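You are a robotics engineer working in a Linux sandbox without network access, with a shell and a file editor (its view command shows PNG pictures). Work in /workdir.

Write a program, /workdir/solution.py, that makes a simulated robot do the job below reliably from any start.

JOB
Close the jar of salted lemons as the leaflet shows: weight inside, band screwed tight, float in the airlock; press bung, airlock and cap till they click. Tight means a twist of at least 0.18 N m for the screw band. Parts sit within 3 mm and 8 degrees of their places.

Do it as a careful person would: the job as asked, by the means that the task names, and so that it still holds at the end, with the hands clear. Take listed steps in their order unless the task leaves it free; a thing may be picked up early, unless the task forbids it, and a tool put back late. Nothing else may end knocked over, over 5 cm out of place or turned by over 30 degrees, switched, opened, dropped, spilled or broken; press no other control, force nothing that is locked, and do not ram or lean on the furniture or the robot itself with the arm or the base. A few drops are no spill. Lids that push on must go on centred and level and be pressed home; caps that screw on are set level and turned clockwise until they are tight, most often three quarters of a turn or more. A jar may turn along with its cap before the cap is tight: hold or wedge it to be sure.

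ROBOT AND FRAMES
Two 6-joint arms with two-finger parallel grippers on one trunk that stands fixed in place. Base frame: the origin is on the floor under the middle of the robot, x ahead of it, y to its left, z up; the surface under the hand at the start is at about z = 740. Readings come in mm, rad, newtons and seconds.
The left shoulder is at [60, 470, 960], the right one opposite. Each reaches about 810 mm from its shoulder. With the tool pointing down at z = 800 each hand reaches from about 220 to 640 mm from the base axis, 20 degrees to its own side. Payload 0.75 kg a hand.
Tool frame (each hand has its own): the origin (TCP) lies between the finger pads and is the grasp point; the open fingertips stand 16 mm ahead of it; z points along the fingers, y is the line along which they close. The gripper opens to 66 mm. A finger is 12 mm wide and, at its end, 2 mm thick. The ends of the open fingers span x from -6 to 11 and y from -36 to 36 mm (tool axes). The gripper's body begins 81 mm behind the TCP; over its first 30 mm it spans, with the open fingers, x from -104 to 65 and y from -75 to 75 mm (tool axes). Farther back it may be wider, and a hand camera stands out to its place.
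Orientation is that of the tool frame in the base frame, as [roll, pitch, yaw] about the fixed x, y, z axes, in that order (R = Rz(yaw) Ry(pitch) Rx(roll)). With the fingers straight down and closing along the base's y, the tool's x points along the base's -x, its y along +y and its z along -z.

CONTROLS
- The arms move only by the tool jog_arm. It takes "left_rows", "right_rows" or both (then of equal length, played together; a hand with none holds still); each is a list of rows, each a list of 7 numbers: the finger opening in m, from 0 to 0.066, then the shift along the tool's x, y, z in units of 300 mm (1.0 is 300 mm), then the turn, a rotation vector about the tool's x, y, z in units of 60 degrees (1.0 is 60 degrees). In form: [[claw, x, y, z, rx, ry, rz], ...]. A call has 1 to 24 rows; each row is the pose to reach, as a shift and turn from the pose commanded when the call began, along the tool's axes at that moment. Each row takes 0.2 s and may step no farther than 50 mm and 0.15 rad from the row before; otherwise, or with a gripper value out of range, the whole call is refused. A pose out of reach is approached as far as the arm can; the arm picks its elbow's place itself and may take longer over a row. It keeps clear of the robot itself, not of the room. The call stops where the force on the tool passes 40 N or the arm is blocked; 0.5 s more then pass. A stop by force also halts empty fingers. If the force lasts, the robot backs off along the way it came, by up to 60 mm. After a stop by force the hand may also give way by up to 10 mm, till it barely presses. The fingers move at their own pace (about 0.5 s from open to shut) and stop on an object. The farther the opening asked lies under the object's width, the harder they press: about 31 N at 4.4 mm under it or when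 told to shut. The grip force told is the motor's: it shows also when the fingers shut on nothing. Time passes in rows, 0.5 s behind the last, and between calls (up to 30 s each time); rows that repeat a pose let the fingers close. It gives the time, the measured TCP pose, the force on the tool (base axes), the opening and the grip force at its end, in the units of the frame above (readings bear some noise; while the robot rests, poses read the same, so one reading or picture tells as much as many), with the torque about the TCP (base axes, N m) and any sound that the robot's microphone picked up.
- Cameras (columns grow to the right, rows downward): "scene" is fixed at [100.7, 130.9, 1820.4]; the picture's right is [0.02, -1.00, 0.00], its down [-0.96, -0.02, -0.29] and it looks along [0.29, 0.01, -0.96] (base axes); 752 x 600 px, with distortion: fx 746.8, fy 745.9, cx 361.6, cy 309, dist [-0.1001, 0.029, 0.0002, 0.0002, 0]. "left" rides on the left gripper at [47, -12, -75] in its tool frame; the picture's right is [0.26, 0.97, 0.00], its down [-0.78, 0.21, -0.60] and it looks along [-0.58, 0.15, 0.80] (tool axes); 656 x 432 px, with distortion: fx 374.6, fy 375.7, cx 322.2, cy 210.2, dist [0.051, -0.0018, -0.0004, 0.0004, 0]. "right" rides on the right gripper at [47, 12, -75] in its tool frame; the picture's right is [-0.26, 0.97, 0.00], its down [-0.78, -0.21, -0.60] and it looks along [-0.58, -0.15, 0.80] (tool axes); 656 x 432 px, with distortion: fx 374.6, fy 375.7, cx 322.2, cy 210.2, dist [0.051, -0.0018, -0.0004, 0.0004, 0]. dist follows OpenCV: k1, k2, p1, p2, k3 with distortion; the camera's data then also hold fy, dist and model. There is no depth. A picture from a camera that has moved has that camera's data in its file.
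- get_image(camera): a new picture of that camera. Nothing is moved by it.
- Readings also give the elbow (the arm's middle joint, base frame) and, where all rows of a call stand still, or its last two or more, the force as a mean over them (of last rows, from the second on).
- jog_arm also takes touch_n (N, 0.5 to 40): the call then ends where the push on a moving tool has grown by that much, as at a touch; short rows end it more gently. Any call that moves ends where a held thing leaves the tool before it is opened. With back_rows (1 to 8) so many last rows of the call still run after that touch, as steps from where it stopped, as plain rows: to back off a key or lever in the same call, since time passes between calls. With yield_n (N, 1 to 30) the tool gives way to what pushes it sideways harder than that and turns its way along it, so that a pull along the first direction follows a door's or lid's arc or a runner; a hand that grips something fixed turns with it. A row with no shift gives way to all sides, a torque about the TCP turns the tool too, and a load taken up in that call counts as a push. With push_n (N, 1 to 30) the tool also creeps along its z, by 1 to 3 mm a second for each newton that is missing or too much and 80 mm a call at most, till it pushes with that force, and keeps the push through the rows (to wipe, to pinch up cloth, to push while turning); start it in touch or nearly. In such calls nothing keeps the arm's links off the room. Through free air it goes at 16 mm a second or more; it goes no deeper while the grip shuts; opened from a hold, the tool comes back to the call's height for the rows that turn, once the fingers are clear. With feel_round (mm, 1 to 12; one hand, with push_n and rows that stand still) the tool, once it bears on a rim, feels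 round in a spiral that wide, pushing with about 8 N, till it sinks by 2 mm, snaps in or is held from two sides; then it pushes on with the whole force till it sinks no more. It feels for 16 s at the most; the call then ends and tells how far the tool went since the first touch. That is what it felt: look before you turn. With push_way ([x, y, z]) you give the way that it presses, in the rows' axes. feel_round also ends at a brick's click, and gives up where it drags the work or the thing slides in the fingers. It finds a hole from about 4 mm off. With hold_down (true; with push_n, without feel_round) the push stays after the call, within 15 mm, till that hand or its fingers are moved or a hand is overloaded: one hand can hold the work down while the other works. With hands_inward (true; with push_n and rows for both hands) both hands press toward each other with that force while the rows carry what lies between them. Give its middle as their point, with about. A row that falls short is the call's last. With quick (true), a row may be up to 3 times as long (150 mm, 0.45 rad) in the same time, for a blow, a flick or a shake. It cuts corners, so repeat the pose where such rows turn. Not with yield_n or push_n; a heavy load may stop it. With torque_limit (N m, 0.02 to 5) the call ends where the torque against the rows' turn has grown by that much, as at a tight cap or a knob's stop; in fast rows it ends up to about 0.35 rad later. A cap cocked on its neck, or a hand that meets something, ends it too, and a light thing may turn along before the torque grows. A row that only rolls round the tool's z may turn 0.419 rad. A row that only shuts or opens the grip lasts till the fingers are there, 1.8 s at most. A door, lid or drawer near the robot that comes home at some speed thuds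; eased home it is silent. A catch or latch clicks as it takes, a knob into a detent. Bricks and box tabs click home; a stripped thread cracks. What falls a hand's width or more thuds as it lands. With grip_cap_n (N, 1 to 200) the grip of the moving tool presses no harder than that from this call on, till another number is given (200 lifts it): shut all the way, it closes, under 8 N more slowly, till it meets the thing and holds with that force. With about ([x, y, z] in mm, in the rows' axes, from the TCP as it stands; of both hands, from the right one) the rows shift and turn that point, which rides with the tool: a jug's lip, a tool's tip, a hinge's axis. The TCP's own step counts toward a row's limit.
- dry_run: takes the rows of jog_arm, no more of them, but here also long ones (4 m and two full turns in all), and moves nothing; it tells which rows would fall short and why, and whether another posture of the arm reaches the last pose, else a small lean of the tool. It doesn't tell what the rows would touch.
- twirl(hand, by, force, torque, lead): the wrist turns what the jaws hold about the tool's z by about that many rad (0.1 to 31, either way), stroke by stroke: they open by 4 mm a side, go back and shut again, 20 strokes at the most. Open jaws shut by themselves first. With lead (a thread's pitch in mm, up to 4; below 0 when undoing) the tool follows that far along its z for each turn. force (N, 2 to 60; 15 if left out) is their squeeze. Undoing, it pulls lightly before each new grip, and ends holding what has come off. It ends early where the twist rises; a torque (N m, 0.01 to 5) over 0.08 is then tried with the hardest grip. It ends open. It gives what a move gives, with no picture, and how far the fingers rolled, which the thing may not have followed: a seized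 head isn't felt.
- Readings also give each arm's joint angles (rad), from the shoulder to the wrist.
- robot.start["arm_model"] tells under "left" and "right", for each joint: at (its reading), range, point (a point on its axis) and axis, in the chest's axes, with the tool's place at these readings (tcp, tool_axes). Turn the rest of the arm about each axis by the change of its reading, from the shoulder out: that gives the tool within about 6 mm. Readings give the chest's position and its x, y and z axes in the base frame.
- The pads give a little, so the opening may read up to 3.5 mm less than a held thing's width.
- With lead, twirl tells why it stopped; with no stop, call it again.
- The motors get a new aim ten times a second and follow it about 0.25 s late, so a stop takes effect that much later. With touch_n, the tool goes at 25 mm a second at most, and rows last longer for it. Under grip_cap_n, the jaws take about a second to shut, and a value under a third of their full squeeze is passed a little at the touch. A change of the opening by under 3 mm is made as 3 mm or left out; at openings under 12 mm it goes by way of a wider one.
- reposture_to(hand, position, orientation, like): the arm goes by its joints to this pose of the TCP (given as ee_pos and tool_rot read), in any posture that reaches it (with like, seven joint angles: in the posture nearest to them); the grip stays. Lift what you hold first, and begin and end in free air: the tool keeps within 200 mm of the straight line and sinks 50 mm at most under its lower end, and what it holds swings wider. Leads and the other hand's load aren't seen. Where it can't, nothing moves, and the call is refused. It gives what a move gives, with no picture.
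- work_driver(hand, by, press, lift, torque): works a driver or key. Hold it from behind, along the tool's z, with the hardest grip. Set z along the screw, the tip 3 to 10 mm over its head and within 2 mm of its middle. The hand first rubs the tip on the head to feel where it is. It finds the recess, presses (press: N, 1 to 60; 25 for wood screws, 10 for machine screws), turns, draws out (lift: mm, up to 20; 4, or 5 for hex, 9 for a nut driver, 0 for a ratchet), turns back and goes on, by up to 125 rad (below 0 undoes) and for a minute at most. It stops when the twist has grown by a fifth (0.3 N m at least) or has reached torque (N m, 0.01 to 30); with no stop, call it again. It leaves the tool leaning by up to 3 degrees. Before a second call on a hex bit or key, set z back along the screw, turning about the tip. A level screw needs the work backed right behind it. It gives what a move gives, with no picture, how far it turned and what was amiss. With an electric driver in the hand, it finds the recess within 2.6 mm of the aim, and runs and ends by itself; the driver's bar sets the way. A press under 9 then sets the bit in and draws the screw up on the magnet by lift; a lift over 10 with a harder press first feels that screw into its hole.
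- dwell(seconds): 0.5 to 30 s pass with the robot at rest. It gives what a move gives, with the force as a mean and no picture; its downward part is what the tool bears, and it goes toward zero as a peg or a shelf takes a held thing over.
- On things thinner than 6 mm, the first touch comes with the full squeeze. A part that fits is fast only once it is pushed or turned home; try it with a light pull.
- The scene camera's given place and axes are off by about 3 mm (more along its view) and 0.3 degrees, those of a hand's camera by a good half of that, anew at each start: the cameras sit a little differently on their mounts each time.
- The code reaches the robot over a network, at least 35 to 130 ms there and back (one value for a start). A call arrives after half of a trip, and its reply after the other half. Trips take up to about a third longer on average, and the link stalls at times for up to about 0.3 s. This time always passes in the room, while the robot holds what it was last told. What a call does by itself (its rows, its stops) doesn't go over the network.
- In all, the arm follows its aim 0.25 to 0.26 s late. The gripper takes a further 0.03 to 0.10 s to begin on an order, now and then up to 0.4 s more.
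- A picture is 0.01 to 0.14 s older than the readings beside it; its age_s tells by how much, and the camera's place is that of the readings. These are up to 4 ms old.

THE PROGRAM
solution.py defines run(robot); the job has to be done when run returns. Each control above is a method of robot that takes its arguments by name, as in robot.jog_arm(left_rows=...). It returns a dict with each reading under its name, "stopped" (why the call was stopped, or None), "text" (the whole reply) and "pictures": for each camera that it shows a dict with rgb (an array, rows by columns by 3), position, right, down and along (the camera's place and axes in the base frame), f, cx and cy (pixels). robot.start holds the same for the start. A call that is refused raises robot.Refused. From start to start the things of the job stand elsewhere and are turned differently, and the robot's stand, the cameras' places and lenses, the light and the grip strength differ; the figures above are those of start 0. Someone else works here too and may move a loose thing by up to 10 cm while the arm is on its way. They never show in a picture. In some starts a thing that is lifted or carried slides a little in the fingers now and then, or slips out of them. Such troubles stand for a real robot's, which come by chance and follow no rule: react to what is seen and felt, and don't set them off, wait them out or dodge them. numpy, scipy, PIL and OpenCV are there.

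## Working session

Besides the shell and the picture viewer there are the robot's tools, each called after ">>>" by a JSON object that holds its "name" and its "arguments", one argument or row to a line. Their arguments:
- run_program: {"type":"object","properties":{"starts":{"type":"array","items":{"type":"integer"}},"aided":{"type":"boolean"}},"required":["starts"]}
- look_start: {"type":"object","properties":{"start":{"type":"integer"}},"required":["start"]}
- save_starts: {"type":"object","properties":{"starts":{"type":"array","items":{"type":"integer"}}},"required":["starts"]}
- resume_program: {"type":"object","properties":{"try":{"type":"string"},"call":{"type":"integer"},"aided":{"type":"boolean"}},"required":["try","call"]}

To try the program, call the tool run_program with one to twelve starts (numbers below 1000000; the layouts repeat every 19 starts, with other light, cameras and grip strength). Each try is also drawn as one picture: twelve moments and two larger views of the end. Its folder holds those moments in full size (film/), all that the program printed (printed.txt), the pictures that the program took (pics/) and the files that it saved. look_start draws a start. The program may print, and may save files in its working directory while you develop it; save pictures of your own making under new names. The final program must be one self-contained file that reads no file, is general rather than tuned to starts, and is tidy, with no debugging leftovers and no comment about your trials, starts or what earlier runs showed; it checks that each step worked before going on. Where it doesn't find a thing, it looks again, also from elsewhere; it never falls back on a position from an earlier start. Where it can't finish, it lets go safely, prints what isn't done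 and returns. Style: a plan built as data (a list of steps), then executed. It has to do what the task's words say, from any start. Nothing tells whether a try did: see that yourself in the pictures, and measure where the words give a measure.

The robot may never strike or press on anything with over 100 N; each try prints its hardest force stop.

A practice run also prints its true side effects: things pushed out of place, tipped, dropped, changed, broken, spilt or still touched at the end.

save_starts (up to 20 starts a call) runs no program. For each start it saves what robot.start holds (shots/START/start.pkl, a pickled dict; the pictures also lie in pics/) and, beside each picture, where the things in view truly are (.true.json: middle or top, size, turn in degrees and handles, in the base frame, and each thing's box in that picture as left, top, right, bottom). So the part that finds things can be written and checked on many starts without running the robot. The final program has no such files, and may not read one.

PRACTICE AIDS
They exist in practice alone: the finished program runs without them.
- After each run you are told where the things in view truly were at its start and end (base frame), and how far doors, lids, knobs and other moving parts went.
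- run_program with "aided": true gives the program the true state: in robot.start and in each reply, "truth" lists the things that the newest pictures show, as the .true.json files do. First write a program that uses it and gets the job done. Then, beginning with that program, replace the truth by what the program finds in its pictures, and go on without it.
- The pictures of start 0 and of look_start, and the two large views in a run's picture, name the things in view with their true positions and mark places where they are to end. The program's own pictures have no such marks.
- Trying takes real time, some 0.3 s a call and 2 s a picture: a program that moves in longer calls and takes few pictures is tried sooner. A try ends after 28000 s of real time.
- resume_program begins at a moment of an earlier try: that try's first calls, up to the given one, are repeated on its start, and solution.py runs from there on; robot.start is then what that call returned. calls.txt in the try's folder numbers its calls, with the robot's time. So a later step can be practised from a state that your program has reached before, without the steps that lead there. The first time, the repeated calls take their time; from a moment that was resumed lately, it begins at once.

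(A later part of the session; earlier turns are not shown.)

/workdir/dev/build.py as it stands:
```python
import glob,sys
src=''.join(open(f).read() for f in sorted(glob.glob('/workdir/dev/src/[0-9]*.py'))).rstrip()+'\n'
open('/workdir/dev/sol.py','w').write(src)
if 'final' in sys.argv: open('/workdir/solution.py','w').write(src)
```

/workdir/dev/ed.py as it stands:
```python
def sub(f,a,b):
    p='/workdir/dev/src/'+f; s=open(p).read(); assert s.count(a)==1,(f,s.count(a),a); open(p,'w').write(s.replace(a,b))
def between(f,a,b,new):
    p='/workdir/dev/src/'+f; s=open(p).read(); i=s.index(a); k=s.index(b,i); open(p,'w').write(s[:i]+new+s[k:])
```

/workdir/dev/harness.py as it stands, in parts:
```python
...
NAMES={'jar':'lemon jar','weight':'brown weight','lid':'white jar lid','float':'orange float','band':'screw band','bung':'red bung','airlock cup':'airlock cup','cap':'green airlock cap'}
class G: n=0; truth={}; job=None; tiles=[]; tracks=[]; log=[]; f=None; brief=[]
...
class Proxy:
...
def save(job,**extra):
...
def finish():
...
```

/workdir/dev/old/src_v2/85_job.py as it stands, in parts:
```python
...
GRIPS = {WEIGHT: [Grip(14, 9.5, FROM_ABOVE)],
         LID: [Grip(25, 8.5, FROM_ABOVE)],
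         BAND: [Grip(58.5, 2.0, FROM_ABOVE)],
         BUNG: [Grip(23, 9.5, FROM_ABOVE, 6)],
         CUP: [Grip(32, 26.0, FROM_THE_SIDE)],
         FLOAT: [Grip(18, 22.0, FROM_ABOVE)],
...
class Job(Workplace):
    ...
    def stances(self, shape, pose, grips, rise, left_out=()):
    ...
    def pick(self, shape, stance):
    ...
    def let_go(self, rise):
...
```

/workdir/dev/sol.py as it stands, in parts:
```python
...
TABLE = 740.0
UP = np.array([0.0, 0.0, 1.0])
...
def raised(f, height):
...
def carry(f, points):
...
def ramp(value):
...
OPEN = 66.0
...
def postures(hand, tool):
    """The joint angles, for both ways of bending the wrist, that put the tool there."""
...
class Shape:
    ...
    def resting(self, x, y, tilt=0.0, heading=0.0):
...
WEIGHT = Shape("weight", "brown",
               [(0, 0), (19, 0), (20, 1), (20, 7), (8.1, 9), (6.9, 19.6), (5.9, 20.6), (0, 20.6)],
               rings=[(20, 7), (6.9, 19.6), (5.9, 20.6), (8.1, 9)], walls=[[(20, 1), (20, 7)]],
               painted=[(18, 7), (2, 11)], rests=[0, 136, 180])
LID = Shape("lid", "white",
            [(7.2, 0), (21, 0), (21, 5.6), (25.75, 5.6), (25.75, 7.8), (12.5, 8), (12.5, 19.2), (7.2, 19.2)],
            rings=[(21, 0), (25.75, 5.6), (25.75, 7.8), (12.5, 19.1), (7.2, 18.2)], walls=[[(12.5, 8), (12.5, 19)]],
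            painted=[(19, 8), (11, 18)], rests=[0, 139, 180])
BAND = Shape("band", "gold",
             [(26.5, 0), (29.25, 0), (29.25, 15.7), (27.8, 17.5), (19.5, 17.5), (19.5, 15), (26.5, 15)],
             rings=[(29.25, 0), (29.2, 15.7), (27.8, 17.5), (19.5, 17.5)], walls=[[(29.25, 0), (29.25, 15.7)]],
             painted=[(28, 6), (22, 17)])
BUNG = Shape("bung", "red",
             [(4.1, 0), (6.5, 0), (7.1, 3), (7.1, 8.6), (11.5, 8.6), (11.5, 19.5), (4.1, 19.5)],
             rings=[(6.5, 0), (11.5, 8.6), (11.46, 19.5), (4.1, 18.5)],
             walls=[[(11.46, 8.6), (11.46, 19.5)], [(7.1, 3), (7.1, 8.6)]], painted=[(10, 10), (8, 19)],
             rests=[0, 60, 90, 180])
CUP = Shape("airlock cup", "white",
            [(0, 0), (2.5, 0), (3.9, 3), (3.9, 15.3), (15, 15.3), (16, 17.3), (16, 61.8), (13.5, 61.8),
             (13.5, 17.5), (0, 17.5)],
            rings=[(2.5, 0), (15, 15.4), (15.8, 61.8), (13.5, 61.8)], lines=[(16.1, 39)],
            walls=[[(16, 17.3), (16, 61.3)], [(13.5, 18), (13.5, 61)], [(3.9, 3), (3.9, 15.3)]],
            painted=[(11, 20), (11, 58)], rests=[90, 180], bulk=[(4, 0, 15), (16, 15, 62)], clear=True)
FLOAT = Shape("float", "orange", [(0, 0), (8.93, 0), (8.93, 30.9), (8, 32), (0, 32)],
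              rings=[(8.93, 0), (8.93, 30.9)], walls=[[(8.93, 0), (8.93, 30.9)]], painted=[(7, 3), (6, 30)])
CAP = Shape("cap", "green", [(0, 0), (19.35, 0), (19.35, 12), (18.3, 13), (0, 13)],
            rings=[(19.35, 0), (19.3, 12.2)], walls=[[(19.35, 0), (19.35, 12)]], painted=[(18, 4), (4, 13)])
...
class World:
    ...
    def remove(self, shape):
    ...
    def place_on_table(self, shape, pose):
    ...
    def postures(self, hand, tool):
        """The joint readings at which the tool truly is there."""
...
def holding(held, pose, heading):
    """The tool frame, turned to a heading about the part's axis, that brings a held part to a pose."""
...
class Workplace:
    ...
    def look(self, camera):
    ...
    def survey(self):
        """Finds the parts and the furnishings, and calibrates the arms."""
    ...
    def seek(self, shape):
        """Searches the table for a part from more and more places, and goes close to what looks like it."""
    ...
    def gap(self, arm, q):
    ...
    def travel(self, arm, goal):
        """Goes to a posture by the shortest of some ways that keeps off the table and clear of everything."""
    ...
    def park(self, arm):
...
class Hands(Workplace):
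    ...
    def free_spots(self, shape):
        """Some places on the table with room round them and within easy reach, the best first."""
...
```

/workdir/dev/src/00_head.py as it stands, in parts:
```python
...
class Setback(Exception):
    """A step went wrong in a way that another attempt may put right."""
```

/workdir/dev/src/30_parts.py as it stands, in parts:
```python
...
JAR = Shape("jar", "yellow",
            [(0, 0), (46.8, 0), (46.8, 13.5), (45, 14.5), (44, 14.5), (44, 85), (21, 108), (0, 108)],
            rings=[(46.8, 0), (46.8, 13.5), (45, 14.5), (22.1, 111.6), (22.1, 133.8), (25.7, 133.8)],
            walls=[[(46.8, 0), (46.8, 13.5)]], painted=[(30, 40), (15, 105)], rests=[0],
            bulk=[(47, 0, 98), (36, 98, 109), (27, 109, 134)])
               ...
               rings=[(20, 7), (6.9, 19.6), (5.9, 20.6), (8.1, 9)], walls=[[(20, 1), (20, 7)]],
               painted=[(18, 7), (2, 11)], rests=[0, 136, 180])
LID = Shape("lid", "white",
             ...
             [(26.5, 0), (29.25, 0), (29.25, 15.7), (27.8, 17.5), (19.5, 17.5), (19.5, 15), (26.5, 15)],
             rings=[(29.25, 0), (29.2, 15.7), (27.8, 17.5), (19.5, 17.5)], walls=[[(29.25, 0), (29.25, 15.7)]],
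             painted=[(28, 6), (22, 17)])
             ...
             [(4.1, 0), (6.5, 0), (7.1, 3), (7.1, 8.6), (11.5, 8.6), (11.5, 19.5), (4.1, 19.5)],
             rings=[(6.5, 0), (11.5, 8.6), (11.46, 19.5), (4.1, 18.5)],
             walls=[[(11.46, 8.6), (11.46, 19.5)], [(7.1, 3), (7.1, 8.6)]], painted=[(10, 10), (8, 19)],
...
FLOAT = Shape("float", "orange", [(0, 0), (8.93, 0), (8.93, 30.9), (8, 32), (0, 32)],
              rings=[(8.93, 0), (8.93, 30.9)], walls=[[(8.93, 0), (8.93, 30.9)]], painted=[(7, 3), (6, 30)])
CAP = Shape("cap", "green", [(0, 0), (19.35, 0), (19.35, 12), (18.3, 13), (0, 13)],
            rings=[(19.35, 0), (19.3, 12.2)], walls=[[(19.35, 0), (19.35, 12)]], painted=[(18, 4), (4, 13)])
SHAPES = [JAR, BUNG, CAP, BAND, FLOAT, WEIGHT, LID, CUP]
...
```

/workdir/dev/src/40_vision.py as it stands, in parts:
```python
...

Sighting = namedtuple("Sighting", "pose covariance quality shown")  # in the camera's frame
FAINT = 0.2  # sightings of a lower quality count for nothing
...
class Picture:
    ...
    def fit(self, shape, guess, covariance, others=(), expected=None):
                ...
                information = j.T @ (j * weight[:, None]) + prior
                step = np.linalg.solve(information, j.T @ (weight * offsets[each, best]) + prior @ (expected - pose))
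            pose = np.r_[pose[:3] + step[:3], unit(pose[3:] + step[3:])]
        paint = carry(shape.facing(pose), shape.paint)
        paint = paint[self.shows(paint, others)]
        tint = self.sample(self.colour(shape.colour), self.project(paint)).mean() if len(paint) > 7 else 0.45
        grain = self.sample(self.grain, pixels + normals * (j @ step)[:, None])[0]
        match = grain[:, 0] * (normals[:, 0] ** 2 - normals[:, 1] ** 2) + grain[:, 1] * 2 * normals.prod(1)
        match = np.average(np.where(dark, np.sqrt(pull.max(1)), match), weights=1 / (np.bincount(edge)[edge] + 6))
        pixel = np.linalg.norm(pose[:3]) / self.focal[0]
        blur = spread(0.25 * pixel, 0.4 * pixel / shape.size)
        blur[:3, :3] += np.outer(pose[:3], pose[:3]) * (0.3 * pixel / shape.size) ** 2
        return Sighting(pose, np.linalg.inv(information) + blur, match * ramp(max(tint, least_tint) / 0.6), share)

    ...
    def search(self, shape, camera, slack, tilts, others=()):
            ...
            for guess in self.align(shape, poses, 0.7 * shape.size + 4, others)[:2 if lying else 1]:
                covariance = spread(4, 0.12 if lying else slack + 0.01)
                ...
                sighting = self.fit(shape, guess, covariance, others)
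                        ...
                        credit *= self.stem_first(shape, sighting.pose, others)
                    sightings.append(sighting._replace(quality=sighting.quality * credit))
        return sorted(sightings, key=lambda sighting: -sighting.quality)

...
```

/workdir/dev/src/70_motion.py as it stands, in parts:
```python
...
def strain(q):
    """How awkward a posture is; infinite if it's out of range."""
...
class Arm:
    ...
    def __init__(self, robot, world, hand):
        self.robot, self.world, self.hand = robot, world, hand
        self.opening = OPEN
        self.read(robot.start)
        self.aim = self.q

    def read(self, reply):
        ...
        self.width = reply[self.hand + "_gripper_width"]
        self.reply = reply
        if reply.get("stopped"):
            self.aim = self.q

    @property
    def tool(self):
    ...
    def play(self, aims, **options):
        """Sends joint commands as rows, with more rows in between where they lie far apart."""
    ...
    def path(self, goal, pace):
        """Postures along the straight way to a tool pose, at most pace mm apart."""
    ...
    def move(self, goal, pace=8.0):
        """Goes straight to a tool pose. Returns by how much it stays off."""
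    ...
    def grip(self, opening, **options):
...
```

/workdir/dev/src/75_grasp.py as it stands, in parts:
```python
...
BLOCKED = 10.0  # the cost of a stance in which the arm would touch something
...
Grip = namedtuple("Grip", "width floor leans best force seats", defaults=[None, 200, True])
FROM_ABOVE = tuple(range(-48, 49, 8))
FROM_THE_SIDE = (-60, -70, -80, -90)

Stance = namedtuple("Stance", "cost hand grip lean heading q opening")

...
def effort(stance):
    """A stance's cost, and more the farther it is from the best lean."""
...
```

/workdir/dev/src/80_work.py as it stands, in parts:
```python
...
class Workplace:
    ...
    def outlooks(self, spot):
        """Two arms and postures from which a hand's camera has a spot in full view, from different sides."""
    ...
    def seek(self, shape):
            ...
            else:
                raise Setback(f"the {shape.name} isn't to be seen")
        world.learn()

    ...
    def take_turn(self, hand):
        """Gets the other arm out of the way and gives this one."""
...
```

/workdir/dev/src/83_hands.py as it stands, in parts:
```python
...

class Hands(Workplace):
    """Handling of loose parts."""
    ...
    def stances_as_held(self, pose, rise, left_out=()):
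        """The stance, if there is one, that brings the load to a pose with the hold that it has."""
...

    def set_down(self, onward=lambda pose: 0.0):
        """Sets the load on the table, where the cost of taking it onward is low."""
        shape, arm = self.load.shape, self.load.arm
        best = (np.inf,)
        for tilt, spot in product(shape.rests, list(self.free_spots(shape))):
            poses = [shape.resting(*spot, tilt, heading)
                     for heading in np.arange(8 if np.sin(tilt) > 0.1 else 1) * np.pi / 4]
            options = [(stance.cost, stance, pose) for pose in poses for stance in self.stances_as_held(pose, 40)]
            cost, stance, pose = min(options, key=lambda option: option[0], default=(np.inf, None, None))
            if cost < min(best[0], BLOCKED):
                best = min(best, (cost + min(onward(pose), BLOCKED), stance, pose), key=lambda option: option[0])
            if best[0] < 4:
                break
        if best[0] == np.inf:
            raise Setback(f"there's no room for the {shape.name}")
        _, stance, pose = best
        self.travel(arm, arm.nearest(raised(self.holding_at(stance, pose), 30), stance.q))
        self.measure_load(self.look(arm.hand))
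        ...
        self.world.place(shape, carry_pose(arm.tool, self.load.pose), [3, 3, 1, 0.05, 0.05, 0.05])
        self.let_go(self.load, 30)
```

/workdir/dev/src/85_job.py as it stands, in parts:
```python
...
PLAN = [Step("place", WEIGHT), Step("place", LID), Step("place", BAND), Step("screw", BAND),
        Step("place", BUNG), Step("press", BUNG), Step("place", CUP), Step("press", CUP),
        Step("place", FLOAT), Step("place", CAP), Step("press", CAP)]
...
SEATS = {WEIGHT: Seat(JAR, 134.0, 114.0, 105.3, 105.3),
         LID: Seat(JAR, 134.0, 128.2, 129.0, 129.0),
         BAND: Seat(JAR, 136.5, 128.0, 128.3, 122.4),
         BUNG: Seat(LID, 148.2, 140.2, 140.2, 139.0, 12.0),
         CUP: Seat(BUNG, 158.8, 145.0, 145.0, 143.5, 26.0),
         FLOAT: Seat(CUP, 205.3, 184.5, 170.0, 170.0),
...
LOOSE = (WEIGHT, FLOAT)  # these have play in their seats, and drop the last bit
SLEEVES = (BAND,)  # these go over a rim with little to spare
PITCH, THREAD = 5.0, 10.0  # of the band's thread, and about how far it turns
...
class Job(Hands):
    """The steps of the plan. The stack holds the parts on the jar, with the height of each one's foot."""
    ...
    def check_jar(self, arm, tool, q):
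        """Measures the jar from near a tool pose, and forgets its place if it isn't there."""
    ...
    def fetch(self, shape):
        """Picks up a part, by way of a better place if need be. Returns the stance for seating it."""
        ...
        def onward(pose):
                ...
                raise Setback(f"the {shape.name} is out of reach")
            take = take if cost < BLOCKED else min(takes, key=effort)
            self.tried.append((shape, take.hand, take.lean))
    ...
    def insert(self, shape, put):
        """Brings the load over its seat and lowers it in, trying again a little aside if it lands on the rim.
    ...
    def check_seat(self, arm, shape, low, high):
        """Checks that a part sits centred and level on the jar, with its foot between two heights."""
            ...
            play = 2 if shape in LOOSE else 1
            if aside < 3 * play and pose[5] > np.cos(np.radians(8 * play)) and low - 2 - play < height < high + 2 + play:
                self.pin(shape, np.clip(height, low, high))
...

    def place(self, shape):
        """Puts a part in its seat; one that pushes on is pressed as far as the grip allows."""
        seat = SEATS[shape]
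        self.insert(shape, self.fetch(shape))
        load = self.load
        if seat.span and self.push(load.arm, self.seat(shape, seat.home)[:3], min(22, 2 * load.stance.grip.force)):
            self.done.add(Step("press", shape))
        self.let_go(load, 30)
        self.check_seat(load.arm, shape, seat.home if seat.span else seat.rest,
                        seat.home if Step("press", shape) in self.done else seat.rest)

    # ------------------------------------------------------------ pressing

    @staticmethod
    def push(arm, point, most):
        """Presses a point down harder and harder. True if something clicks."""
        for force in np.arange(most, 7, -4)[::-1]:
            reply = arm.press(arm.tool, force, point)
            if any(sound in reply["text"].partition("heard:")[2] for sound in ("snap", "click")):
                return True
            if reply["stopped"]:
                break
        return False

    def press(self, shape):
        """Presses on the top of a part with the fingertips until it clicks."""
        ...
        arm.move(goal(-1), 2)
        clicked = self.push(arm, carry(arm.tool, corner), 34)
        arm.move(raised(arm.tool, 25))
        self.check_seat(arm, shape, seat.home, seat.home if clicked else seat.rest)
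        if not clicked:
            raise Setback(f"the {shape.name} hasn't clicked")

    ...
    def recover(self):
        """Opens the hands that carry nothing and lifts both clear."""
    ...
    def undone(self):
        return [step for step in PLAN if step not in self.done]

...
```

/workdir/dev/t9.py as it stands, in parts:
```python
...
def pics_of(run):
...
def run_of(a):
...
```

```bash
cd /workdir && dev/sum.sh 038; grep -E "FOUND" runs/038_start59/trace.txt; sed -n '/STEP place bung/,/STEP place airl/p' runs/038_start57/trace.txt | tail -22 | cut -c1-140
```

```text
038_start57 | weight l-7 L-2 S105.2/0.5/0.6 | lid r-31 L1 L1 S129.2/0.4/0.6 | band l-30 L-1 L2 S129.1/0.5/0.4 T5.7/.12 T3.9/.45(9.74,yaw107.0) T0.1/.45(9.89,yaw107.0) S122.6/0.7/0.4 | bung l8 L2 L0 p8 p12 S139.8/1.3/0.3 p10 p14 p18 snap p22 S140.5/1.2/2.7 | airlock l-81 L1 L0 p10 p14 snap p18 S143.2/0.6/0.3 | float r43 L-5 S166.1/0.6/0.3 | cap l15 L1 L-1 p10 snap p14 pop S196.6/0.4/1.1
038_start59 | weight l-40 L-2 S106.8/0.4/1.4 | lid l-24 L1 L1 S129.1/0.3/0.3 RELAY | band l-15 L1 L1 S128.8/0.1/0.3 T5.7/.17 T4.1/.63(9.92,yaw-33.0) T0.3/.56(10.25,yaw-41.0) S122.6/0.4/0.2 | bung l8 L1 L0 p8 p12 S140.3/0.1/0.3 p10 p14 p18 p22 snap p26 S138.7/0.4/0.5 | airlock l-90 L0 L1 p10 p14 snap p18 S143.0/0.2/0.3 | float l48 L1 L-1 S168.7/1.2/0.9 !#422the cap isn't where it was! SEEK !#432the cap is out of reach! SEEK RELAY | cap l16 L-2 L0 p10 snap,pop p14 snap S194.1/0.1/0.9
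038_start65 | weight l-23 L-2 S105.4/1.1/0.7 | lid r-24 L2 L2 S129.8/0.5/0.2 | band l-22 L-1 L2 S128.8/0.9/0.6 T1.8/.16 T1.7/.17 T1.8/.19 T1.8/.14 T1.7/.15(8.99,yaw-91.0) T0.7/.36(9.79,yaw-98.0) T0.1/.65(9.95,yaw-104.0) T0.1/.58(10.15,yaw-110.0) S123.1/1.3/0.5 | bung l24 L0 L0 p8 p12 S139.7/0.3/0.3 p10 p14 p18 snap p22 S138.6/0.2/0.3 | airlock l-89 L1 L-1 p10 p14 snap p18 S143.4/0.1/0.3 | float r34 L-1 S168.9/1.1/2.6 | cap r31 L-2 L-1 p10 snap p14 S194.6/1.3/1.0
038_start74 | weight l-24 L1 S106.4/0.7/0.8 | lid r-40 L1 L1 S128.9/0.5/0.3 | band l-26 L1 L2 S127.9/0.1/0.1 T2.2/.17 T2.3/.19 T2.3/.18 T2.2/.16(9.18,yaw-82.0) T0.5/.48(9.74,yaw-91.0) T0.3/.52(10.10,yaw-102.0) S121.9/0.1/0.2 | bung l15 L1 L1 p8 p12 S139.2/1.1/0.4 p10 p14 p18 snap p22 S138.2/0.3/0.2 | airlock l-70 L0 L-1 p10 p14 snap p18 S143.1/0.5/0.9 | float l30 L-1 S167.9/2.2/1.8 | cap r53 L-3 L-1 snap p10 pop snap S194.1/0.3/0.5
038_start75 | weight l-32 L1 S106.2/1.2/0.3 | lid r-16 L2 L2 S130.0/0.7/0.5 | band r-16 L1 L1 S129.0/1.0/0.5 T2.6/.16 T2.7/.17 T2.7/.15 T1.5/.63(9.63,yaw82.0) T0.1/.63(9.77,yaw75.0) S122.7/0.3/0.5 | bung l32 L-1 L0 p8 p12 S139.8/0.5/0.4 p10 p14 p18 p22 snap p26 S138.5/0.5/0.6 | airlock l-80 L-3 L0 p10 p14 snap p18 S143.1/0.5/0.0 | float r29 L0 S168.0/1.4/1.3 | cap r16 L1 L-1 p10 snap,pop p14 snap S195.1/0.3/0.7
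038_start77 | weight l-32 L1 S106.4/1.5/1.5 | lid r-40 L1 L1 S129.3/0.1/0.3 | band r-41 L-1 L1 S129.0/0.9/0.4 T1.5/.19 T1.5/.28 T1.4/.16 T1.4/.22 T1.5/.21 T1.5/.23(9.07,yaw-31.0) T0.3/.45(9.46,yaw-32.0) T0.1/.56(9.64,yaw-39.0) S122.3/0.9/0.0 | bung l31 L-2 L2 p8 p12 S139.8/0.5/0.3 p10 p14 p18 snap p22 S138.3/0.6/0.1 RELAY | airlock r-80 L4 L3 L-1 p10 p14 snap p18 S143.1/0.2/0.4 | float l45 L0 S167.2/2.4/5.8 | cap r48 L2 L0 snap p10 S193.9/0.5/0.6
#432 FOUND cap [ 463.1 -288.5  746.4   -0.     0.    -1. ] [462.0, -286.0, 746.0]
#440 FOUND cap [ 463.8 -288.5  746.5    0.    -0.     1. ] [462.0, -286.0, 746.0]
#282     move z212.0 off [ 0.1  0.2 -0.5] F [ 0.5 -2.3  5.6]
#283   see band q0.66 sh0.96 d [ 0.4 -0.2 -0.3] tilt [-0.4  0.3  0. ] rng 188
#283   see bung q0.76 sh1.00 d [-0.2  0.1  0.2] tilt [-0.  -0.3  0. ] rng 172
#284     move z208.5 off [ 0.  -0.  -0.6] F [ 1.5 -2.5  4.7]
#285   see band q0.66 sh0.95 d [-0.  -0.2 -0.3] tilt [-0.4  0.2  0. ] rng 185
#285   see bung q0.76 sh1.00 d [-0.4  0.1  0.4] tilt [ 0.2 -0.2 -0. ] rng 169
#286   travel left gap 36 [0.9 0.4 1.4 0.  1.4 0. ]
#288     move z174.5 off [0.2 0.1 1.4] F [ 2.2 -0.5  4.5]
#289     move z163.5 off [-0.1 -0.4  1.1] F [ 1.1 -1.8  4.4]
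#290     move z158.5 off [-0.7 -0.3  1.8] F [ 1.3 -2.   9.2]
#291     press 10 dz -0.2 F [ 2.9 -3.6  9.5]
#292     press 14 dz 0.0 F [ 1.4 -2.7 11.4]
#293     press 18 dz -0.3 F [ 1.4 -2.3 16.8]
#294 EVENT jog_arm  ['heard: snap']
#294     press 22 dz -0.8 F [ 5.  -5.5 20.6]
#295     move z183.9 off [-0.  -0.2 -1.3] F [ 0.5 -1.5 -7.4]
#297   travel left gap 25 [0.9 0.4 1.5 0.  1.3 0.1]
#298   see band q0.68 sh0.88 d [ 0.2  0.  -0.1] tilt [-0.3  0.   0. ] rng 164
#298   see bung q0.77 sh0.97 d [ 1.2 -0.4 -1.5] tilt [-2.6 -0.8  0.1] rng 147
#298 SEAT bung height 140.5 aside 1.2 tilt 2.7 [360.0, 116.0, 890.0]
#298   est-truth jar[ 3.9  2.1 -0.2] cap[5.7 1.7 0.4] loat[7.6 2.2 0.1]  cup[ 2.8  2.3 -0.1] ight[4.6 2.6 0.5] lid[ 4.9  1.8 -0.7] band[ 4.2
#298 STEP place airlock cup
```

```bash
cd /workdir && for s in 57 59 74; do echo == $s; tac runs/038_start$s/trace.txt | sed '/STEP place cap/q' | tac | grep -A11 -m1 -B3 "heard" | grep -v " see \|travel" | cut -c1-120; done; grep -h "heard" runs/03[1268]*/trace.txt | sed 's/.*heard//' | sort | uniq -c
```

```text
== 57
#416     move z199.4 off [ 0.9 -0.5 -0.6] F [-5.6  6.3  2.2]
#416     lower short -0.6
#417     press 10 dz -0.3 F [ 0.6 -0.2  6.7]
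#418 EVENT jog_arm  ['heard: snap']
#418     press 14 dz -0.8 F [ 4.3 -4.  14.5]
#419     move z197.6 off [ 0.1 -0.   0.1] F [-3.2  3.8  6. ]
#420 EVENT jog_arm  ['heard: pop']
#421     move z222.3 off [-0.1 -0.2 -1.5] F [ 0.9 -0.1 -7.2]
#423     move z242.3 off [ 0.6 -0.7  0.3] F [ 0.8 -0.3 -7.2]
#425 SEAT cap height 196.6 aside 0.4 tilt 1.1 [360.0, 115.0, 944.0]
#425   est-truth jar[ 4.   1.3 -0.1] ight[4.8 0.8 0.6] lid[ 5.1  2.1 -0.5] band[ 4.4  1.5 -0.5] bung[ 5.1  2.2 -1.9]  cu
#426     move z294.3 off [ 0.3 -1.2  0.5] F [ 0.1 -0.1 -7.3]
== 59
#498     move z201.8 off [ 0.  -0.1 -0.2] F [-1.2  0.   3.5]
#498     lower short -0.2
#499     press 10 dz -1.4 F [-0.1 -0.4  6.5]
#500 EVENT jog_arm  ['heard: snap, pop']
#500     press 14 dz -1.1 F [ 7.2 -4.9 14.6]
#501     move z199.1 off [ 0.1 -0.3 -0.1] F [ 5.  -2.5 10.2]
#502 EVENT jog_arm  ['heard: snap']
#503     move z229.2 off [ 0.1 -0.4 -0.6] F [ 0.8 -1.6 -7.5]
#505     move z249.3 off [0.6 0.1 0.6] F [ 1.3  0.2 -7.5]
#507 SEAT cap height 194.1 aside 0.1 tilt 0.9 [420.0, 216.0, 943.0]
#507   est-truth jar[-0.8 -0.3  0. ] ight[-0.8 -1.3  1.2] lid[-0.9 -0.4 -0.6] band[-0.9 -0.3 -0.7] bung[-1.  -0.5 -0.1] 
#508     move z302.1 off [-0.8 -1.1  0.3] F [ 1.6 -0.3 -7.1]
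== 74
#473     move z202.4 off [ 0.3  0.3 -0.7] F [ -8.7 -10.    0.4]
#473     lower short -0.7
#474 EVENT jog_arm  ['heard: snap']
#474     press 10 dz -1.1 F [1.6 0.6 6.2]
#475 EVENT jog_arm  ['heard: pop']
#475     move z200.5 off [ 0.3  0.  -0.1] F [2.  2.2 8.2]
#476 EVENT jog_arm  ['heard: snap']
#477     move z221.9 off [-0.9  1.3 -1. ] F [ 3.1  3.2 -7.1]
#479     move z241.2 off [-0.2  0.3  1. ] F [ 3.3  3.3 -6.8]
#482 SEAT cap height 194.1 aside 0.3 tilt 0.5 [499.0, 63.0, 943.0]
      5 : pop']
     53 : snap']
      8 : snap, pop']
      1 : thud']
```

```bash
cd /workdir/dev && python - <<'E'
from ed import *
sub('70_motion.py','''        self.opening = OPEN
        self.read(robot.start)''','''        self.opening = OPEN
        self.clicks = 0  # push fits heard to snap in, less those heard to pop out again
        self.read(robot.start)''')
sub('70_motion.py','''        self.reply = reply
''','''        self.reply = reply
        heard = reply.get("text", "").partition("heard:")[2].partition("\\n")[0]
        self.clicks += heard.count("snap") + heard.count("click") - heard.count("pop")
''')
between('85_job.py','    def place(','    def press(','''    def place(self, shape):
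        """Puts a part in its seat; one that pushes on is pressed as far as the grip allows."""
        seat = SEATS[shape]
        self.insert(shape, self.fetch(shape))
        load = self.load
        if shape in PUSH_FITS:
            self.push(load.arm, shape, self.seat(shape, seat.home)[:3], min(22, 2 * load.stance.grip.force))
        self.let_go(load, 30)
        self.check_seat(load.arm, shape, seat.home if shape in PUSH_FITS else seat.rest, seat.rest)

    # ------------------------------------------------------------ pressing

    def clicked(self, shape):
        """Whether this push fit and those under it have clicked, and none has popped out again."""
        return sum(arm.clicks for arm in self.arms.values()) > PUSH_FITS.index(shape)

    def push(self, arm, shape, point, most):
        """Presses a point of a part down harder and harder until it clicks."""
        for force in np.arange(most, 7, -4)[::-1]:
            if self.clicked(shape) or arm.press(arm.tool, force, point)["stopped"]:
                break

''')
sub('85_job.py','''        clicked = self.push(arm, carry(arm.tool, corner), 34)
        arm.move(raised(arm.tool, 25))
        self.check_seat(arm, shape, seat.home, seat.home if clicked else seat.rest)
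        if not clicked:
''','''        self.push(arm, shape, carry(arm.tool, corner), 34)
        arm.move(raised(arm.tool, 25))
        self.check_seat(arm, shape, seat.home, seat.rest)
        if not self.clicked(shape):
''')
sub('85_job.py','''        return [step for step in PLAN if step not in self.done]''','''        return [step for step in PLAN if not (self.clicked(step.shape) if step.action == "press" else step in self.done)]''')
sub('85_job.py','''SLEEVES =''','''PUSH_FITS = (BUNG, CUP, CAP)
SLEEVES =''')
sub('85_job.py','and low - 2 - play < height < high + 2 + play:','and low - 6 < height < high + 2 + play:')
E
python build.py; cd ..; cat > dev/droptest.py <<'E'
"""dev: drops the parts upside down, then saves the state"""
from harness import *
def drop_all(robot,shapes,tilt=155):
    robot=Proxy(robot); job=Job(robot); job.survey(); W=job.world
    for sh in shapes:
      for attempt in range(3):
        try:
            if sh not in W.placed: job.seek(sh)
            pose=W.pose(sh).copy()
            takes=[t for t in job.stances(sh,pose,GRIPS[sh],40) if abs(t.lean)>.68 and t.cost<5]
            job.pick(sh,min(takes,key=lambda t:t.cost-3*abs(t.lean)))
            arm=job.load.arm; best=None
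            for z in (45,60,80,100,120):
              for spot in list(job.free_spots(sh))[:4]:
                for h in np.arange(8)*np.pi/4:
                    p=sh.resting(*spot,np.radians(tilt),h); p[2]=TABLE+z
                    for hd in (0,np.pi):
                        for q in W.postures(arm.hand,holding(job.load.pose,p,hd)):
                            if strain(q)<5 and job.gap(arm,q)>8 and (best is None or strain(q)<best[0]): best=(strain(q),q,p)
              if best: break
            job.travel(arm,best[1]); arm.grip(OPEN); job.load=None; arm.play([arm.aim]*8)
            job.park(arm); job.look('scene'); t=G.truth[NAMES[sh.name]]
            print(sh.name,z,best[2][:2],t['centre'],t.get('tilt'))
            W.place(sh,np.r_[t['centre'],UP],[3,3,3,.1,.1,.1]); break
        except Setback as e: print(sh.name,e); job.recover()
    for sh in shapes: W.remove(sh)
    job.look('scene'); save(job); print('state',G.n); finish()
    return job
E
cat > solution.py <<'E'
import sys; sys.path.insert(0,'/workdir/dev')
from droptest import *
def run(robot): drop_all(robot,[WEIGHT,LID,BAND,BUNG,FLOAT,CAP],135)
E
```

```text
(no output)
```

>>> {"name": "run_program", "arguments": {
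  "starts": [57,63],
  "aided": true
}}

```text
start 57: the program crashed; ended at 48 s after 34 calls; force stops 0; side effects: fj weight is still touched; picture: runs/039_start57/film.png
truly, at the start (base frame, mm): lemon jar middle [362.0, 116.0, 807.0], turned 114.0 degrees; brown weight middle [334.0, 221.0, 751.0], turned -61.0 degrees; white jar lid middle [593.0, -178.0, 750.0], turned -172.0 degrees; orange float middle [489.0, -132.0, 756.0], turned -92.0 degrees; screw band middle [405.0, -97.0, 749.0], turned -28.0 degrees; red bung middle [519.0, 441.0, 750.0], turned -35.0 degrees; airlock cup middle [471.0, 447.0, 756.0], turned 145.0 degrees; green airlock cap middle [318.0, -52.0, 746.0], turned -94.0 degrees; airlock drainer middle [480.0, 330.0, 754.0], turned -90.0 degrees; leaflet middle [632.0, 134.0, 873.0], turned -91.0 degrees
truly, at the end (base frame, mm): lemon jar middle [362.0, 116.0, 807.0], turned 114.0 degrees; brown weight middle [335.0, 222.0, 786.0], turned -60.0 degrees; white jar lid middle [593.0, -178.0, 750.0], turned -172.0 degrees; orange float middle [489.0, -132.0, 756.0], turned -92.0 degrees; screw band middle [405.0, -97.0, 749.0], turned -28.0 degrees; red bung middle [519.0, 441.0, 750.0], turned -35.0 degrees; airlock cup middle [471.0, 447.0, 756.0], turned 145.0 degrees; green airlock cap middle [318.0, -52.0, 746.0], turned -94.0 degrees; airlock drainer middle [480.0, 330.0, 754.0], turned -90.0 degrees; leaflet middle [632.0, 134.0, 873.0], turned -91.0 degrees; green pizza box lid flap middle [280.0, -645.0, 741.0], turned to 0.0 degrees (shut 90.0, open 0.0); salt mill middle [690.0, 420.0, 830.0], turned -90.0 degrees; green pizza box lid middle [280.0, -742.0, 741.0], turned to 0.0 degrees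 (shut 90.0, open 0.0); green pizza box right lid wing middle [372.0, -739.0, 741.0], turned to 0.0 degrees (shut 90.0, open 0.0); pot of basil middle [645.0, -450.0, 865.0], turned -70.0 degrees
truly, parts that move: green pizza box lid flap turns from 90 (shut) to 0 (open) degrees: 0 at the start, 0 to 0 on the way, 0 at the end; green pizza box lid turns from 90 (shut) to 0 (open) degrees: 0 at the start, 0 to 0 on the way, 0 at the end; green pizza box right lid wing turns from 90 (shut) to 0 (open) degrees: 0 at the start, 0 to 0 on the way, 0 at the end
Traceback (most recent call last):
  File "solution.py", line 3, in run
    def run(robot): drop_all(robot,[WEIGHT,LID,BAND,BUNG,FLOAT,CAP],135)
                    ~~~~~~~~^^^^^^^^^^^^^^^^^^^^^^^^^^^^^^^^^^^^^^^^^^^^
  File "/workdir/dev/droptest.py", line 21, in drop_all
    job.travel(arm,best[1]); arm.grip(OPEN); job.load=None; arm.play([arm.aim]*8)
                   ~~~~^^^
TypeError: 'NoneType' object is not subscriptable

start 63: the program crashed; ended at 56 s after 37 calls; force stops 0; side effects: none; picture: runs/039_start63/film.png
truly, at the start (base frame, mm): lemon jar middle [438.0, 112.0, 807.0], turned 75.0 degrees; brown weight middle [444.0, 12.0, 751.0], turned 5.0 degrees; white jar lid middle [364.0, -46.0, 750.0], turned 175.0 degrees; orange float middle [516.0, 20.0, 756.0], turned 94.0 degrees; screw band middle [637.0, -230.0, 749.0], turned 110.0 degrees; red bung middle [513.0, 405.0, 750.0], turned 170.0 degrees; airlock cup middle [440.0, -97.0, 756.0], turned 76.0 degrees; green airlock cap middle [478.0, -92.0, 746.0], turned 119.0 degrees; airlock drainer middle [530.0, 280.0, 754.0], turned -90.0 degrees
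truly, at the end (base frame, mm): lemon jar middle [438.0, 112.0, 807.0], turned 75.0 degrees; brown weight middle [506.0, 62.0, 751.0], turned 3.0 degrees; white jar lid middle [364.0, -46.0, 750.0], turned 175.0 degrees; orange float middle [516.0, 20.0, 756.0], turned 94.0 degrees; screw band middle [637.0, -230.0, 749.0], turned 110.0 degrees; red bung middle [513.0, 405.0, 750.0], turned 170.0 degrees; airlock cup middle [440.0, -97.0, 756.0], turned 76.0 degrees; green airlock cap middle [478.0, -92.0, 746.0], turned 119.0 degrees; leaflet middle [711.0, 60.0, 873.0], turned -90.0 degrees; airlock drainer middle [530.0, 280.0, 754.0], turned -90.0 degrees; salt mill middle [740.0, 370.0, 830.0], turned -90.0 degrees
weight the weight isn't where it was
Traceback (most recent call last):
  File "solution.py", line 3, in run
    def run(robot): drop_all(robot,[WEIGHT,LID,BAND,BUNG,FLOAT,CAP],135)
                    ~~~~~~~~^^^^^^^^^^^^^^^^^^^^^^^^^^^^^^^^^^^^^^^^^^^^
  File "/workdir/dev/droptest.py", line 11, in drop_all
    job.pick(sh,min(takes,key=lambda t:t.cost-3*abs(t.lean)))
                ~~~^^^^^^^^^^^^^^^^^^^^^^^^^^^^^^^^^^^^^^^^^
ValueError: min() iterable argument is empty
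```

```bash
cd /workdir && python - <<'E'
p='dev/droptest.py'; s=open(p).read()
a=s.index("            for z in (45"); b=s.index("            job.travel(arm,best")
s=s[:a]+'''            spots=list(job.free_spots(sh))[:6]; rng=np.random.default_rng(1)
            for z in (50,70,90,110,130,160):
              for _ in range(1500):
                    p=sh.resting(*spots[rng.integers(len(spots))],np.radians(tilt),rng.uniform(0,6.3)); p[2]=TABLE+z
                    for q in W.postures(arm.hand,holding(job.load.pose,p,rng.uniform(0,6.3))):
                        if strain(q)<4 and (best is None or strain(q)<best[0]) and job.gap(arm,q)>8: best=(strain(q),q,p)
              if best: break
'''+s[b:]
s=s.replace("if sh not in W.placed: job.seek(sh)","if sh not in W.placed: job.park(job.arms['left']); job.park(job.arms['right']); job.look('scene'); W.place_on_table(sh,sh.resting(*(np.array(G.truth[NAMES[sh.name]]['centre'][:2])+(W.pose(JAR)[:2]-G.truth['lemon jar']['centre'][:2])))); W.place(sh,W.pose(sh).copy(),[2,2,.3,.004,.004,.01])")
open(p,'w').write(s)
E
grep FOUND runs/039_start63/trace.txt; cd dev; python - <<'E'
from t9 import *
run=run_of('039:63'); P=pics_of(run); print(sorted(P))
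E
```

```text
#37 FOUND weight [504.2  63.2 750.4   0.    0.    1. ] [506.0, 62.0, 751.0]
[3, 5, 7, 9, 11, 14, 16, 18, 20, 26, 29, 33, 37]
```

>>> {"name": "run_program", "arguments": {
  "starts": [57,63],
  "aided": true
}}

```text
start 57: the program ran to its end; ended at 249 s after 183 calls; force stops 0; side effects: none; picture: runs/040_start57/film.png
truly, at the start (base frame, mm): lemon jar middle [362.0, 116.0, 807.0], turned 114.0 degrees; brown weight middle [334.0, 221.0, 751.0], turned -61.0 degrees; white jar lid middle [593.0, -178.0, 750.0], turned -172.0 degrees; orange float middle [489.0, -132.0, 756.0], turned -92.0 degrees; screw band middle [405.0, -97.0, 749.0], turned -28.0 degrees; red bung middle [519.0, 441.0, 750.0], turned -35.0 degrees; airlock cup middle [471.0, 447.0, 756.0], turned 145.0 degrees; green airlock cap middle [318.0, -52.0, 746.0], turned -94.0 degrees; airlock drainer middle [480.0, 330.0, 754.0], turned -90.0 degrees; leaflet middle [632.0, 134.0, 873.0], turned -91.0 degrees
truly, at the end (base frame, mm): lemon jar middle [362.0, 116.0, 807.0], turned 114.0 degrees; brown weight middle [502.0, 43.0, 751.0], turned 147.0 degrees; white jar lid middle [500.0, 145.0, 750.0], turned 79.0 degrees; orange float middle [495.0, -120.0, 756.0], turned 132.0 degrees; screw band middle [331.0, -134.0, 749.0], turned 108.0 degrees; red bung middle [311.0, 63.0, 751.0], turned -118.0 degrees; airlock cup middle [471.0, 447.0, 756.0], turned 145.0 degrees; green airlock cap middle [408.0, -82.0, 746.0], turned 163.0 degrees; green pizza box lid flap middle [280.0, -645.0, 741.0], turned to 0.0 degrees (shut 90.0, open 0.0); airlock drainer middle [480.0, 330.0, 754.0], turned -90.0 degrees; green pizza box lid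 middle [280.0, -742.0, 741.0], turned to 0.0 degrees (shut 90.0, open 0.0); green pizza box right lid wing middle [372.0, -739.0, 741.0], turned to 0.0 degrees (shut 90.0, open 0.0)
truly, parts that move: green pizza box lid flap turns from 90 (shut) to 0 (open) degrees: 0 at the start, 0 to 0 on the way, 0 at the end; green pizza box lid turns from 90 (shut) to 0 (open) degrees: 0 at the start, 0 to 0 on the way, 0 at the end; green pizza box right lid wing turns from 90 (shut) to 0 (open) degrees: 0 at the start, 0 to 0 on the way, 0 at the end
weight 130 [450. 195.] [502.0, 43.0, 751.0] 0
lid 160 [405.   0.] [500.0, 145.0, 750.0] 0
band 130 [ 420. -180.] [331.0, -134.0, 749.0] 0
bung 130 [345.  15.] [311.0, 63.0, 751.0] 90
float 90 [ 465. -135.] [495.0, -120.0, 756.0] 0
cap 130 [ 420. -105.] [408.0, -82.0, 746.0] 180
state 171

start 63: the program crashed; ended at 203 s after 141 calls; force stops 0; side effects: none; picture: runs/040_start63/film.png
truly, at the start (base frame, mm): lemon jar middle [438.0, 112.0, 807.0], turned 75.0 degrees; brown weight middle [444.0, 12.0, 751.0], turned 5.0 degrees; white jar lid middle [364.0, -46.0, 750.0], turned 175.0 degrees; orange float middle [516.0, 20.0, 756.0], turned 94.0 degrees; screw band middle [637.0, -230.0, 749.0], turned 110.0 degrees; red bung middle [513.0, 405.0, 750.0], turned 170.0 degrees; airlock cup middle [440.0, -97.0, 756.0], turned 76.0 degrees; green airlock cap middle [478.0, -92.0, 746.0], turned 119.0 degrees; airlock drainer middle [530.0, 280.0, 754.0], turned -90.0 degrees
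truly, at the end (base frame, mm): lemon jar middle [438.0, 112.0, 807.0], turned 75.0 degrees; brown weight middle [493.0, -26.0, 760.0], turned 21.0 degrees; white jar lid middle [412.0, -32.0, 750.0], turned -27.0 degrees; orange float middle [390.0, -221.0, 749.0], turned 40.0 degrees; red bung middle [308.0, 215.0, 750.0], turned 167.0 degrees; airlock cup middle [440.0, -97.0, 756.0], turned 76.0 degrees; green airlock cap middle [478.0, -92.0, 746.0], turned 119.0 degrees; green pizza box lid flap middle [330.0, -695.0, 741.0], turned to 0.0 degrees (shut 90.0, open 0.0); airlock drainer middle [530.0, 280.0, 754.0], turned -90.0 degrees
truly, parts that move: green pizza box lid flap turns from 90 (shut) to 0 (open) degrees: 0 at the start, 0 to 0 on the way, 0 at the end
weight 160 [375.  30.] [493.0, -26.0, 760.0] 90
lid 130 [375. -60.] [412.0, -32.0, 750.0] 0
band 130 [ 390. -195.] [94.0, -177.0, 55.0] 0
bung 130 [390. 210.] [308.0, 215.0, 750.0] 62
float 130 [ 375. -165.] [390.0, -221.0, 749.0] 89
Traceback (most recent call last):
  File "solution.py", line 3, in run
    def run(robot): drop_all(robot,[WEIGHT,LID,BAND,BUNG,FLOAT,CAP],135)
                    ~~~~~~~~^^^^^^^^^^^^^^^^^^^^^^^^^^^^^^^^^^^^^^^^^^^^
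  File "/workdir/dev/droptest.py", line 11, in drop_all
    job.pick(sh,min(takes,key=lambda t:t.cost-3*abs(t.lean)))
                ~~~^^^^^^^^^^^^^^^^^^^^^^^^^^^^^^^^^^^^^^^^^
ValueError: min() iterable argument is empty
```

```bash
cd /workdir/dev && python - <<'E'
from ed import *
sub('30_parts.py','painted=[(18, 7), (2, 11)], rests=[0, 136, 180])','painted=[(18, 7), (2, 11)], rests=[0, 90, 136, 180])')
sub('30_parts.py','rings=[(29.25, 0), (29.2, 15.7)','rings=[(26.5, 0), (29.25, 0), (29.2, 15.7)')
sub('30_parts.py','rings=[(6.5, 0), (11.5, 8.6)','rings=[(4.1, 0), (6.5, 0), (11.5, 8.6)')
sub('30_parts.py','rings=[(8.93, 0), (8.93, 30.9)], walls=[[(8.93, 0), (8.93, 30.9)]], painted','rings=[(7.5, 0), (8.93, 0), (8.93, 30.9)], walls=[[(8.93, 0), (8.93, 30.9)]],\n              painted')
sub('30_parts.py','rings=[(19.35, 0), (19.3, 12.2)], walls=[[(19.35, 0), (19.35, 12)]], painted','rings=[(17, 0), (19.35, 0), (19.3, 12.2)], walls=[[(19.35, 0), (19.35, 12)]],\n            painted')
sub('40_vision.py','"pose covariance quality shown")','"pose covariance quality shown edges")')
sub('40_vision.py','''        match = np.average(np.where(dark, np.sqrt(pull.max(1)), match), weights=1 / (np.bincount(edge)[edge] + 6))
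''','''        weights = 1 / (np.bincount(edge)[edge] + 6)
        match = np.average(np.where(dark, np.sqrt(pull.max(1)), match), weights=weights)
''')
sub('40_vision.py','''        return Sighting(pose, np.linalg.inv(information) + blur, match * ramp(max(tint, least_tint) / 0.6), share)''','''        quality = match * ramp(max(tint, least_tint) / 0.6)
        return Sighting(pose, np.linalg.inv(information) + blur, quality, share, weights.sum())''')
sub('40_vision.py','''                    sightings.append(sighting._replace(quality=sighting.quality * credit))''','''                    evidence = np.sqrt(sighting.edges / 3) if len(tilts) > 1 else 1
                    sightings.append(sighting._replace(quality=FAINT + (sighting.quality * credit - FAINT) * evidence))''')
sub('75_grasp.py','FROM_THE_SIDE = (-60, -70, -80, -90)\n','FROM_THE_SIDE = (-60, -70, -80, -90)\nFROM_ANYWHERE = (60, 75, 90, 105, 120, 128, 136, -60, -75, -90, -105, -120, -128, -136)\n')
between('83_hands.py','GRIPS =','class Hands','''def rough(width, floor, force=200):
    """The grip that takes up a part that has fallen over."""
    return Grip(width, floor, FROM_ANYWHERE, 0, force, seats=False)


GRIPS = {WEIGHT: [Grip(14, 9.5, FROM_ABOVE, -8), rough(40, -4.5)],
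         LID: [Grip(25, 8.5, FROM_ABOVE, -8), rough(51.5, -2.0)],
         BAND: [Grip(58.5, 2.0, FROM_ABOVE, -8), rough(58.5, -1.0)],
         BUNG: [Grip(23, 9.5, FROM_ABOVE, 12, force=6), rough(23, 4.0, 6)],
         CUP: [Grip(32, 22.0, FROM_THE_SIDE), Grip(32, 32.0, FROM_THE_SIDE), Grip(8, -2.2, (115, -115), seats=False)],
         FLOAT: [Grip(18, 22.0, FROM_ABOVE, 12), rough(18, 7.0)],
         CAP: [Grip(38.7, 1.0, FROM_ABOVE, 8), rough(38.7, -4.0)]}


''')
between('83_hands.py','    def set_down','        if best[0] == np.inf','''    def set_down(self, onward=lambda pose: 0.0):
        """Sets the load on the table, where the cost of taking it onward is low, or else so that it falls upright."""
        shape, arm, best = self.load.shape, self.load.arm, (np.inf,)
        for tilt, spot in product([*shape.rests, 0.5, 0.8, 1.1, 1.3], list(self.free_spots(shape))):
            if best[0] < (4 if tilt in shape.rests else 7 + tilt):
                break
            poses = [shape.resting(*spot, tilt, heading)
                     for heading in np.arange(8 if np.sin(tilt) > 0.1 else 1) * np.pi / 4]
            options = [(stance.cost, stance, pose) for pose in poses for stance in self.stances_as_held(pose, 40)]
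            cost, stance, pose = min(options, key=lambda option: option[0], default=(np.inf, None, None))
            if cost < min(best[0], BLOCKED):
                cost += min(onward(pose), BLOCKED + tilt) if tilt in shape.rests else 5 + tilt
                best = min(best, (cost, stance, pose, tilt), key=lambda option: option[0])
''')
sub('83_hands.py','        _, stance, pose = best\n','        _, stance, pose, tilt = best\n')
s=open('src/83_hands.py').read()
s=s.replace('''        self.let_go(self.load, 30)
''','''        self.let_go(self.load, 30)
        if tilt not in shape.rests:
            self.world.remove(shape)
''')
open('src/83_hands.py','w').write(s)
sub('85_job.py','min(takes, key=effort)','min(takes, key=lambda option: (option.cost > BLOCKED, effort(option)))')
sub('85_job.py','''        seat = SEATS[shape]
        self.insert(shape, self.fetch(shape))
        load = self.load
        if shape in PUSH_FITS:
            self.push(load.arm, shape, self.seat(shape, seat.home)[:3], min(22, 2 * load.stance.grip.force))
        self.let_go(load, 30)
        self.check_seat(load.arm, shape, seat.home if shape in PUSH_FITS else seat.rest, seat.rest)
''','''        seat = SEATS[shape]
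        try:
            put = self.fetch(shape)
        except Lost:
            # It may have slipped out of the fingers right over its seat.
            arm = self.arms["left" if self.world.pose(JAR)[1] > 0 else "right"]
            self.check_jar(self.take_turn(arm.hand), *self.over_jar(arm))
        else:
            arm = self.load.arm
            self.insert(shape, put)
            if shape in PUSH_FITS:
                self.push(arm, shape, self.seat(shape, seat.home)[:3], min(22, 2 * put.grip.force))
            self.let_go(self.load, 30)
        self.check_seat(arm, shape, seat.home if shape in PUSH_FITS else seat.rest, seat.rest)
''')
sub('85_job.py','''            arm = self.arms["left" if self.world.pose(JAR)[1] > 0 else "right"]
            self.check_jar(self.take_turn(arm.hand), *self.over_jar(arm))
''','''            arm, q = min(self.outlooks(self.seat(shape, seat.rest)[:3]), key=lambda outlook: strain(outlook[1]))
            self.travel(self.take_turn(arm.hand), q)
''')
sub('80_work.py','''raise Setback(f"the {shape.name} isn't to be seen")''','''raise Lost(f"the {shape.name} isn't to be seen")''')
sub('00_head.py','''another attempt may put right."""
''','''another attempt may put right."""


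class Lost(Setback):
    """A part is nowhere on the table."""
''')
E
python build.py; sed -i 's/Sighting(\*t\[.r.\])/Sighting(*(t["r"]+(3,))[:5])/' t9.py t16.py; ./resume.sh 040_start57 171
```

```text
(no output)
```

>>> {"name": "resume_program", "arguments": {
  "try": "040_start57",
  "call": 171,
  "aided": true
}}

```text
start 57: the program ran to its end; ended at 724 s after 394 calls; force stops 0; side effects: none; picture: runs/041_start57/film.png
truly, at the start (base frame, mm): lemon jar middle [362.0, 116.0, 807.0], turned 114.0 degrees; brown weight middle [334.0, 221.0, 751.0], turned -61.0 degrees; white jar lid middle [593.0, -178.0, 750.0], turned -172.0 degrees; orange float middle [489.0, -132.0, 756.0], turned -92.0 degrees; screw band middle [405.0, -97.0, 749.0], turned -28.0 degrees; red bung middle [519.0, 441.0, 750.0], turned -35.0 degrees; airlock cup middle [471.0, 447.0, 756.0], turned 145.0 degrees; green airlock cap middle [318.0, -52.0, 746.0], turned -94.0 degrees; airlock drainer middle [480.0, 330.0, 754.0], turned -90.0 degrees; leaflet middle [632.0, 134.0, 873.0], turned -91.0 degrees
truly, at the end (base frame, mm): lemon jar middle [361.0, 116.0, 807.0], turned 102.0 degrees; brown weight middle [360.0, 117.0, 855.0], turned -13.0 degrees; white jar lid middle [361.0, 116.0, 879.0], turned 36.0 degrees; orange float middle [493.0, -136.0, 749.0], turned 174.0 degrees; screw band middle [361.0, 116.0, 872.0], turned 17.0 degrees; airlock cup middle [471.0, 447.0, 756.0], turned 145.0 degrees; green airlock cap middle [344.0, -34.0, 746.0], turned -53.0 degrees; green pizza box lid flap middle [280.0, -645.0, 741.0], turned to 0.0 degrees (shut 90.0, open 0.0); airlock drainer middle [480.0, 330.0, 754.0], turned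 -90.0 degrees; green pizza box lid middle [280.0, -742.0, 741.0], turned to 0.0 degrees (shut 90.0, open 0.0); green pizza box right lid wing middle [372.0, -739.0, 741.0], turned to 0.0 degrees (shut 90.0, open 0.0)
truly, parts that move: green pizza box lid flap turns from 90 (shut) to 0 (open) degrees: 0 at the start, 0 to 0 on the way, 0 at the end; green pizza box lid turns from 90 (shut) to 0 (open) degrees: 0 at the start, 0 to 0 on the way, 0 at the end; green pizza box right lid wing turns from 90 (shut) to 0 (open) degrees: 0 at the start, 0 to 0 on the way, 0 at the end
#475 place the bung: the bung sits askew
#485 place the bung: the fingers didn't get the bung
#491 place the bung: the bung isn't where it was
#520 place the bung: the bung sits askew
#531 place the bung: the fingers didn't get the bung
#544 place the bung: the fingers didn't get the bung
#557 place the bung: the fingers didn't get the bung
#563 place the bung: the bung isn't where it was
#563 Giving up: the bung isn't where it was
#565 Not done: place the bung
#565 Not done: press the bung
#565 Not done: place the airlock cup
#565 Not done: press the airlock cup
#565 Not done: place the float
#565 Not done: place the cap
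#565 Not done: press the cap
```

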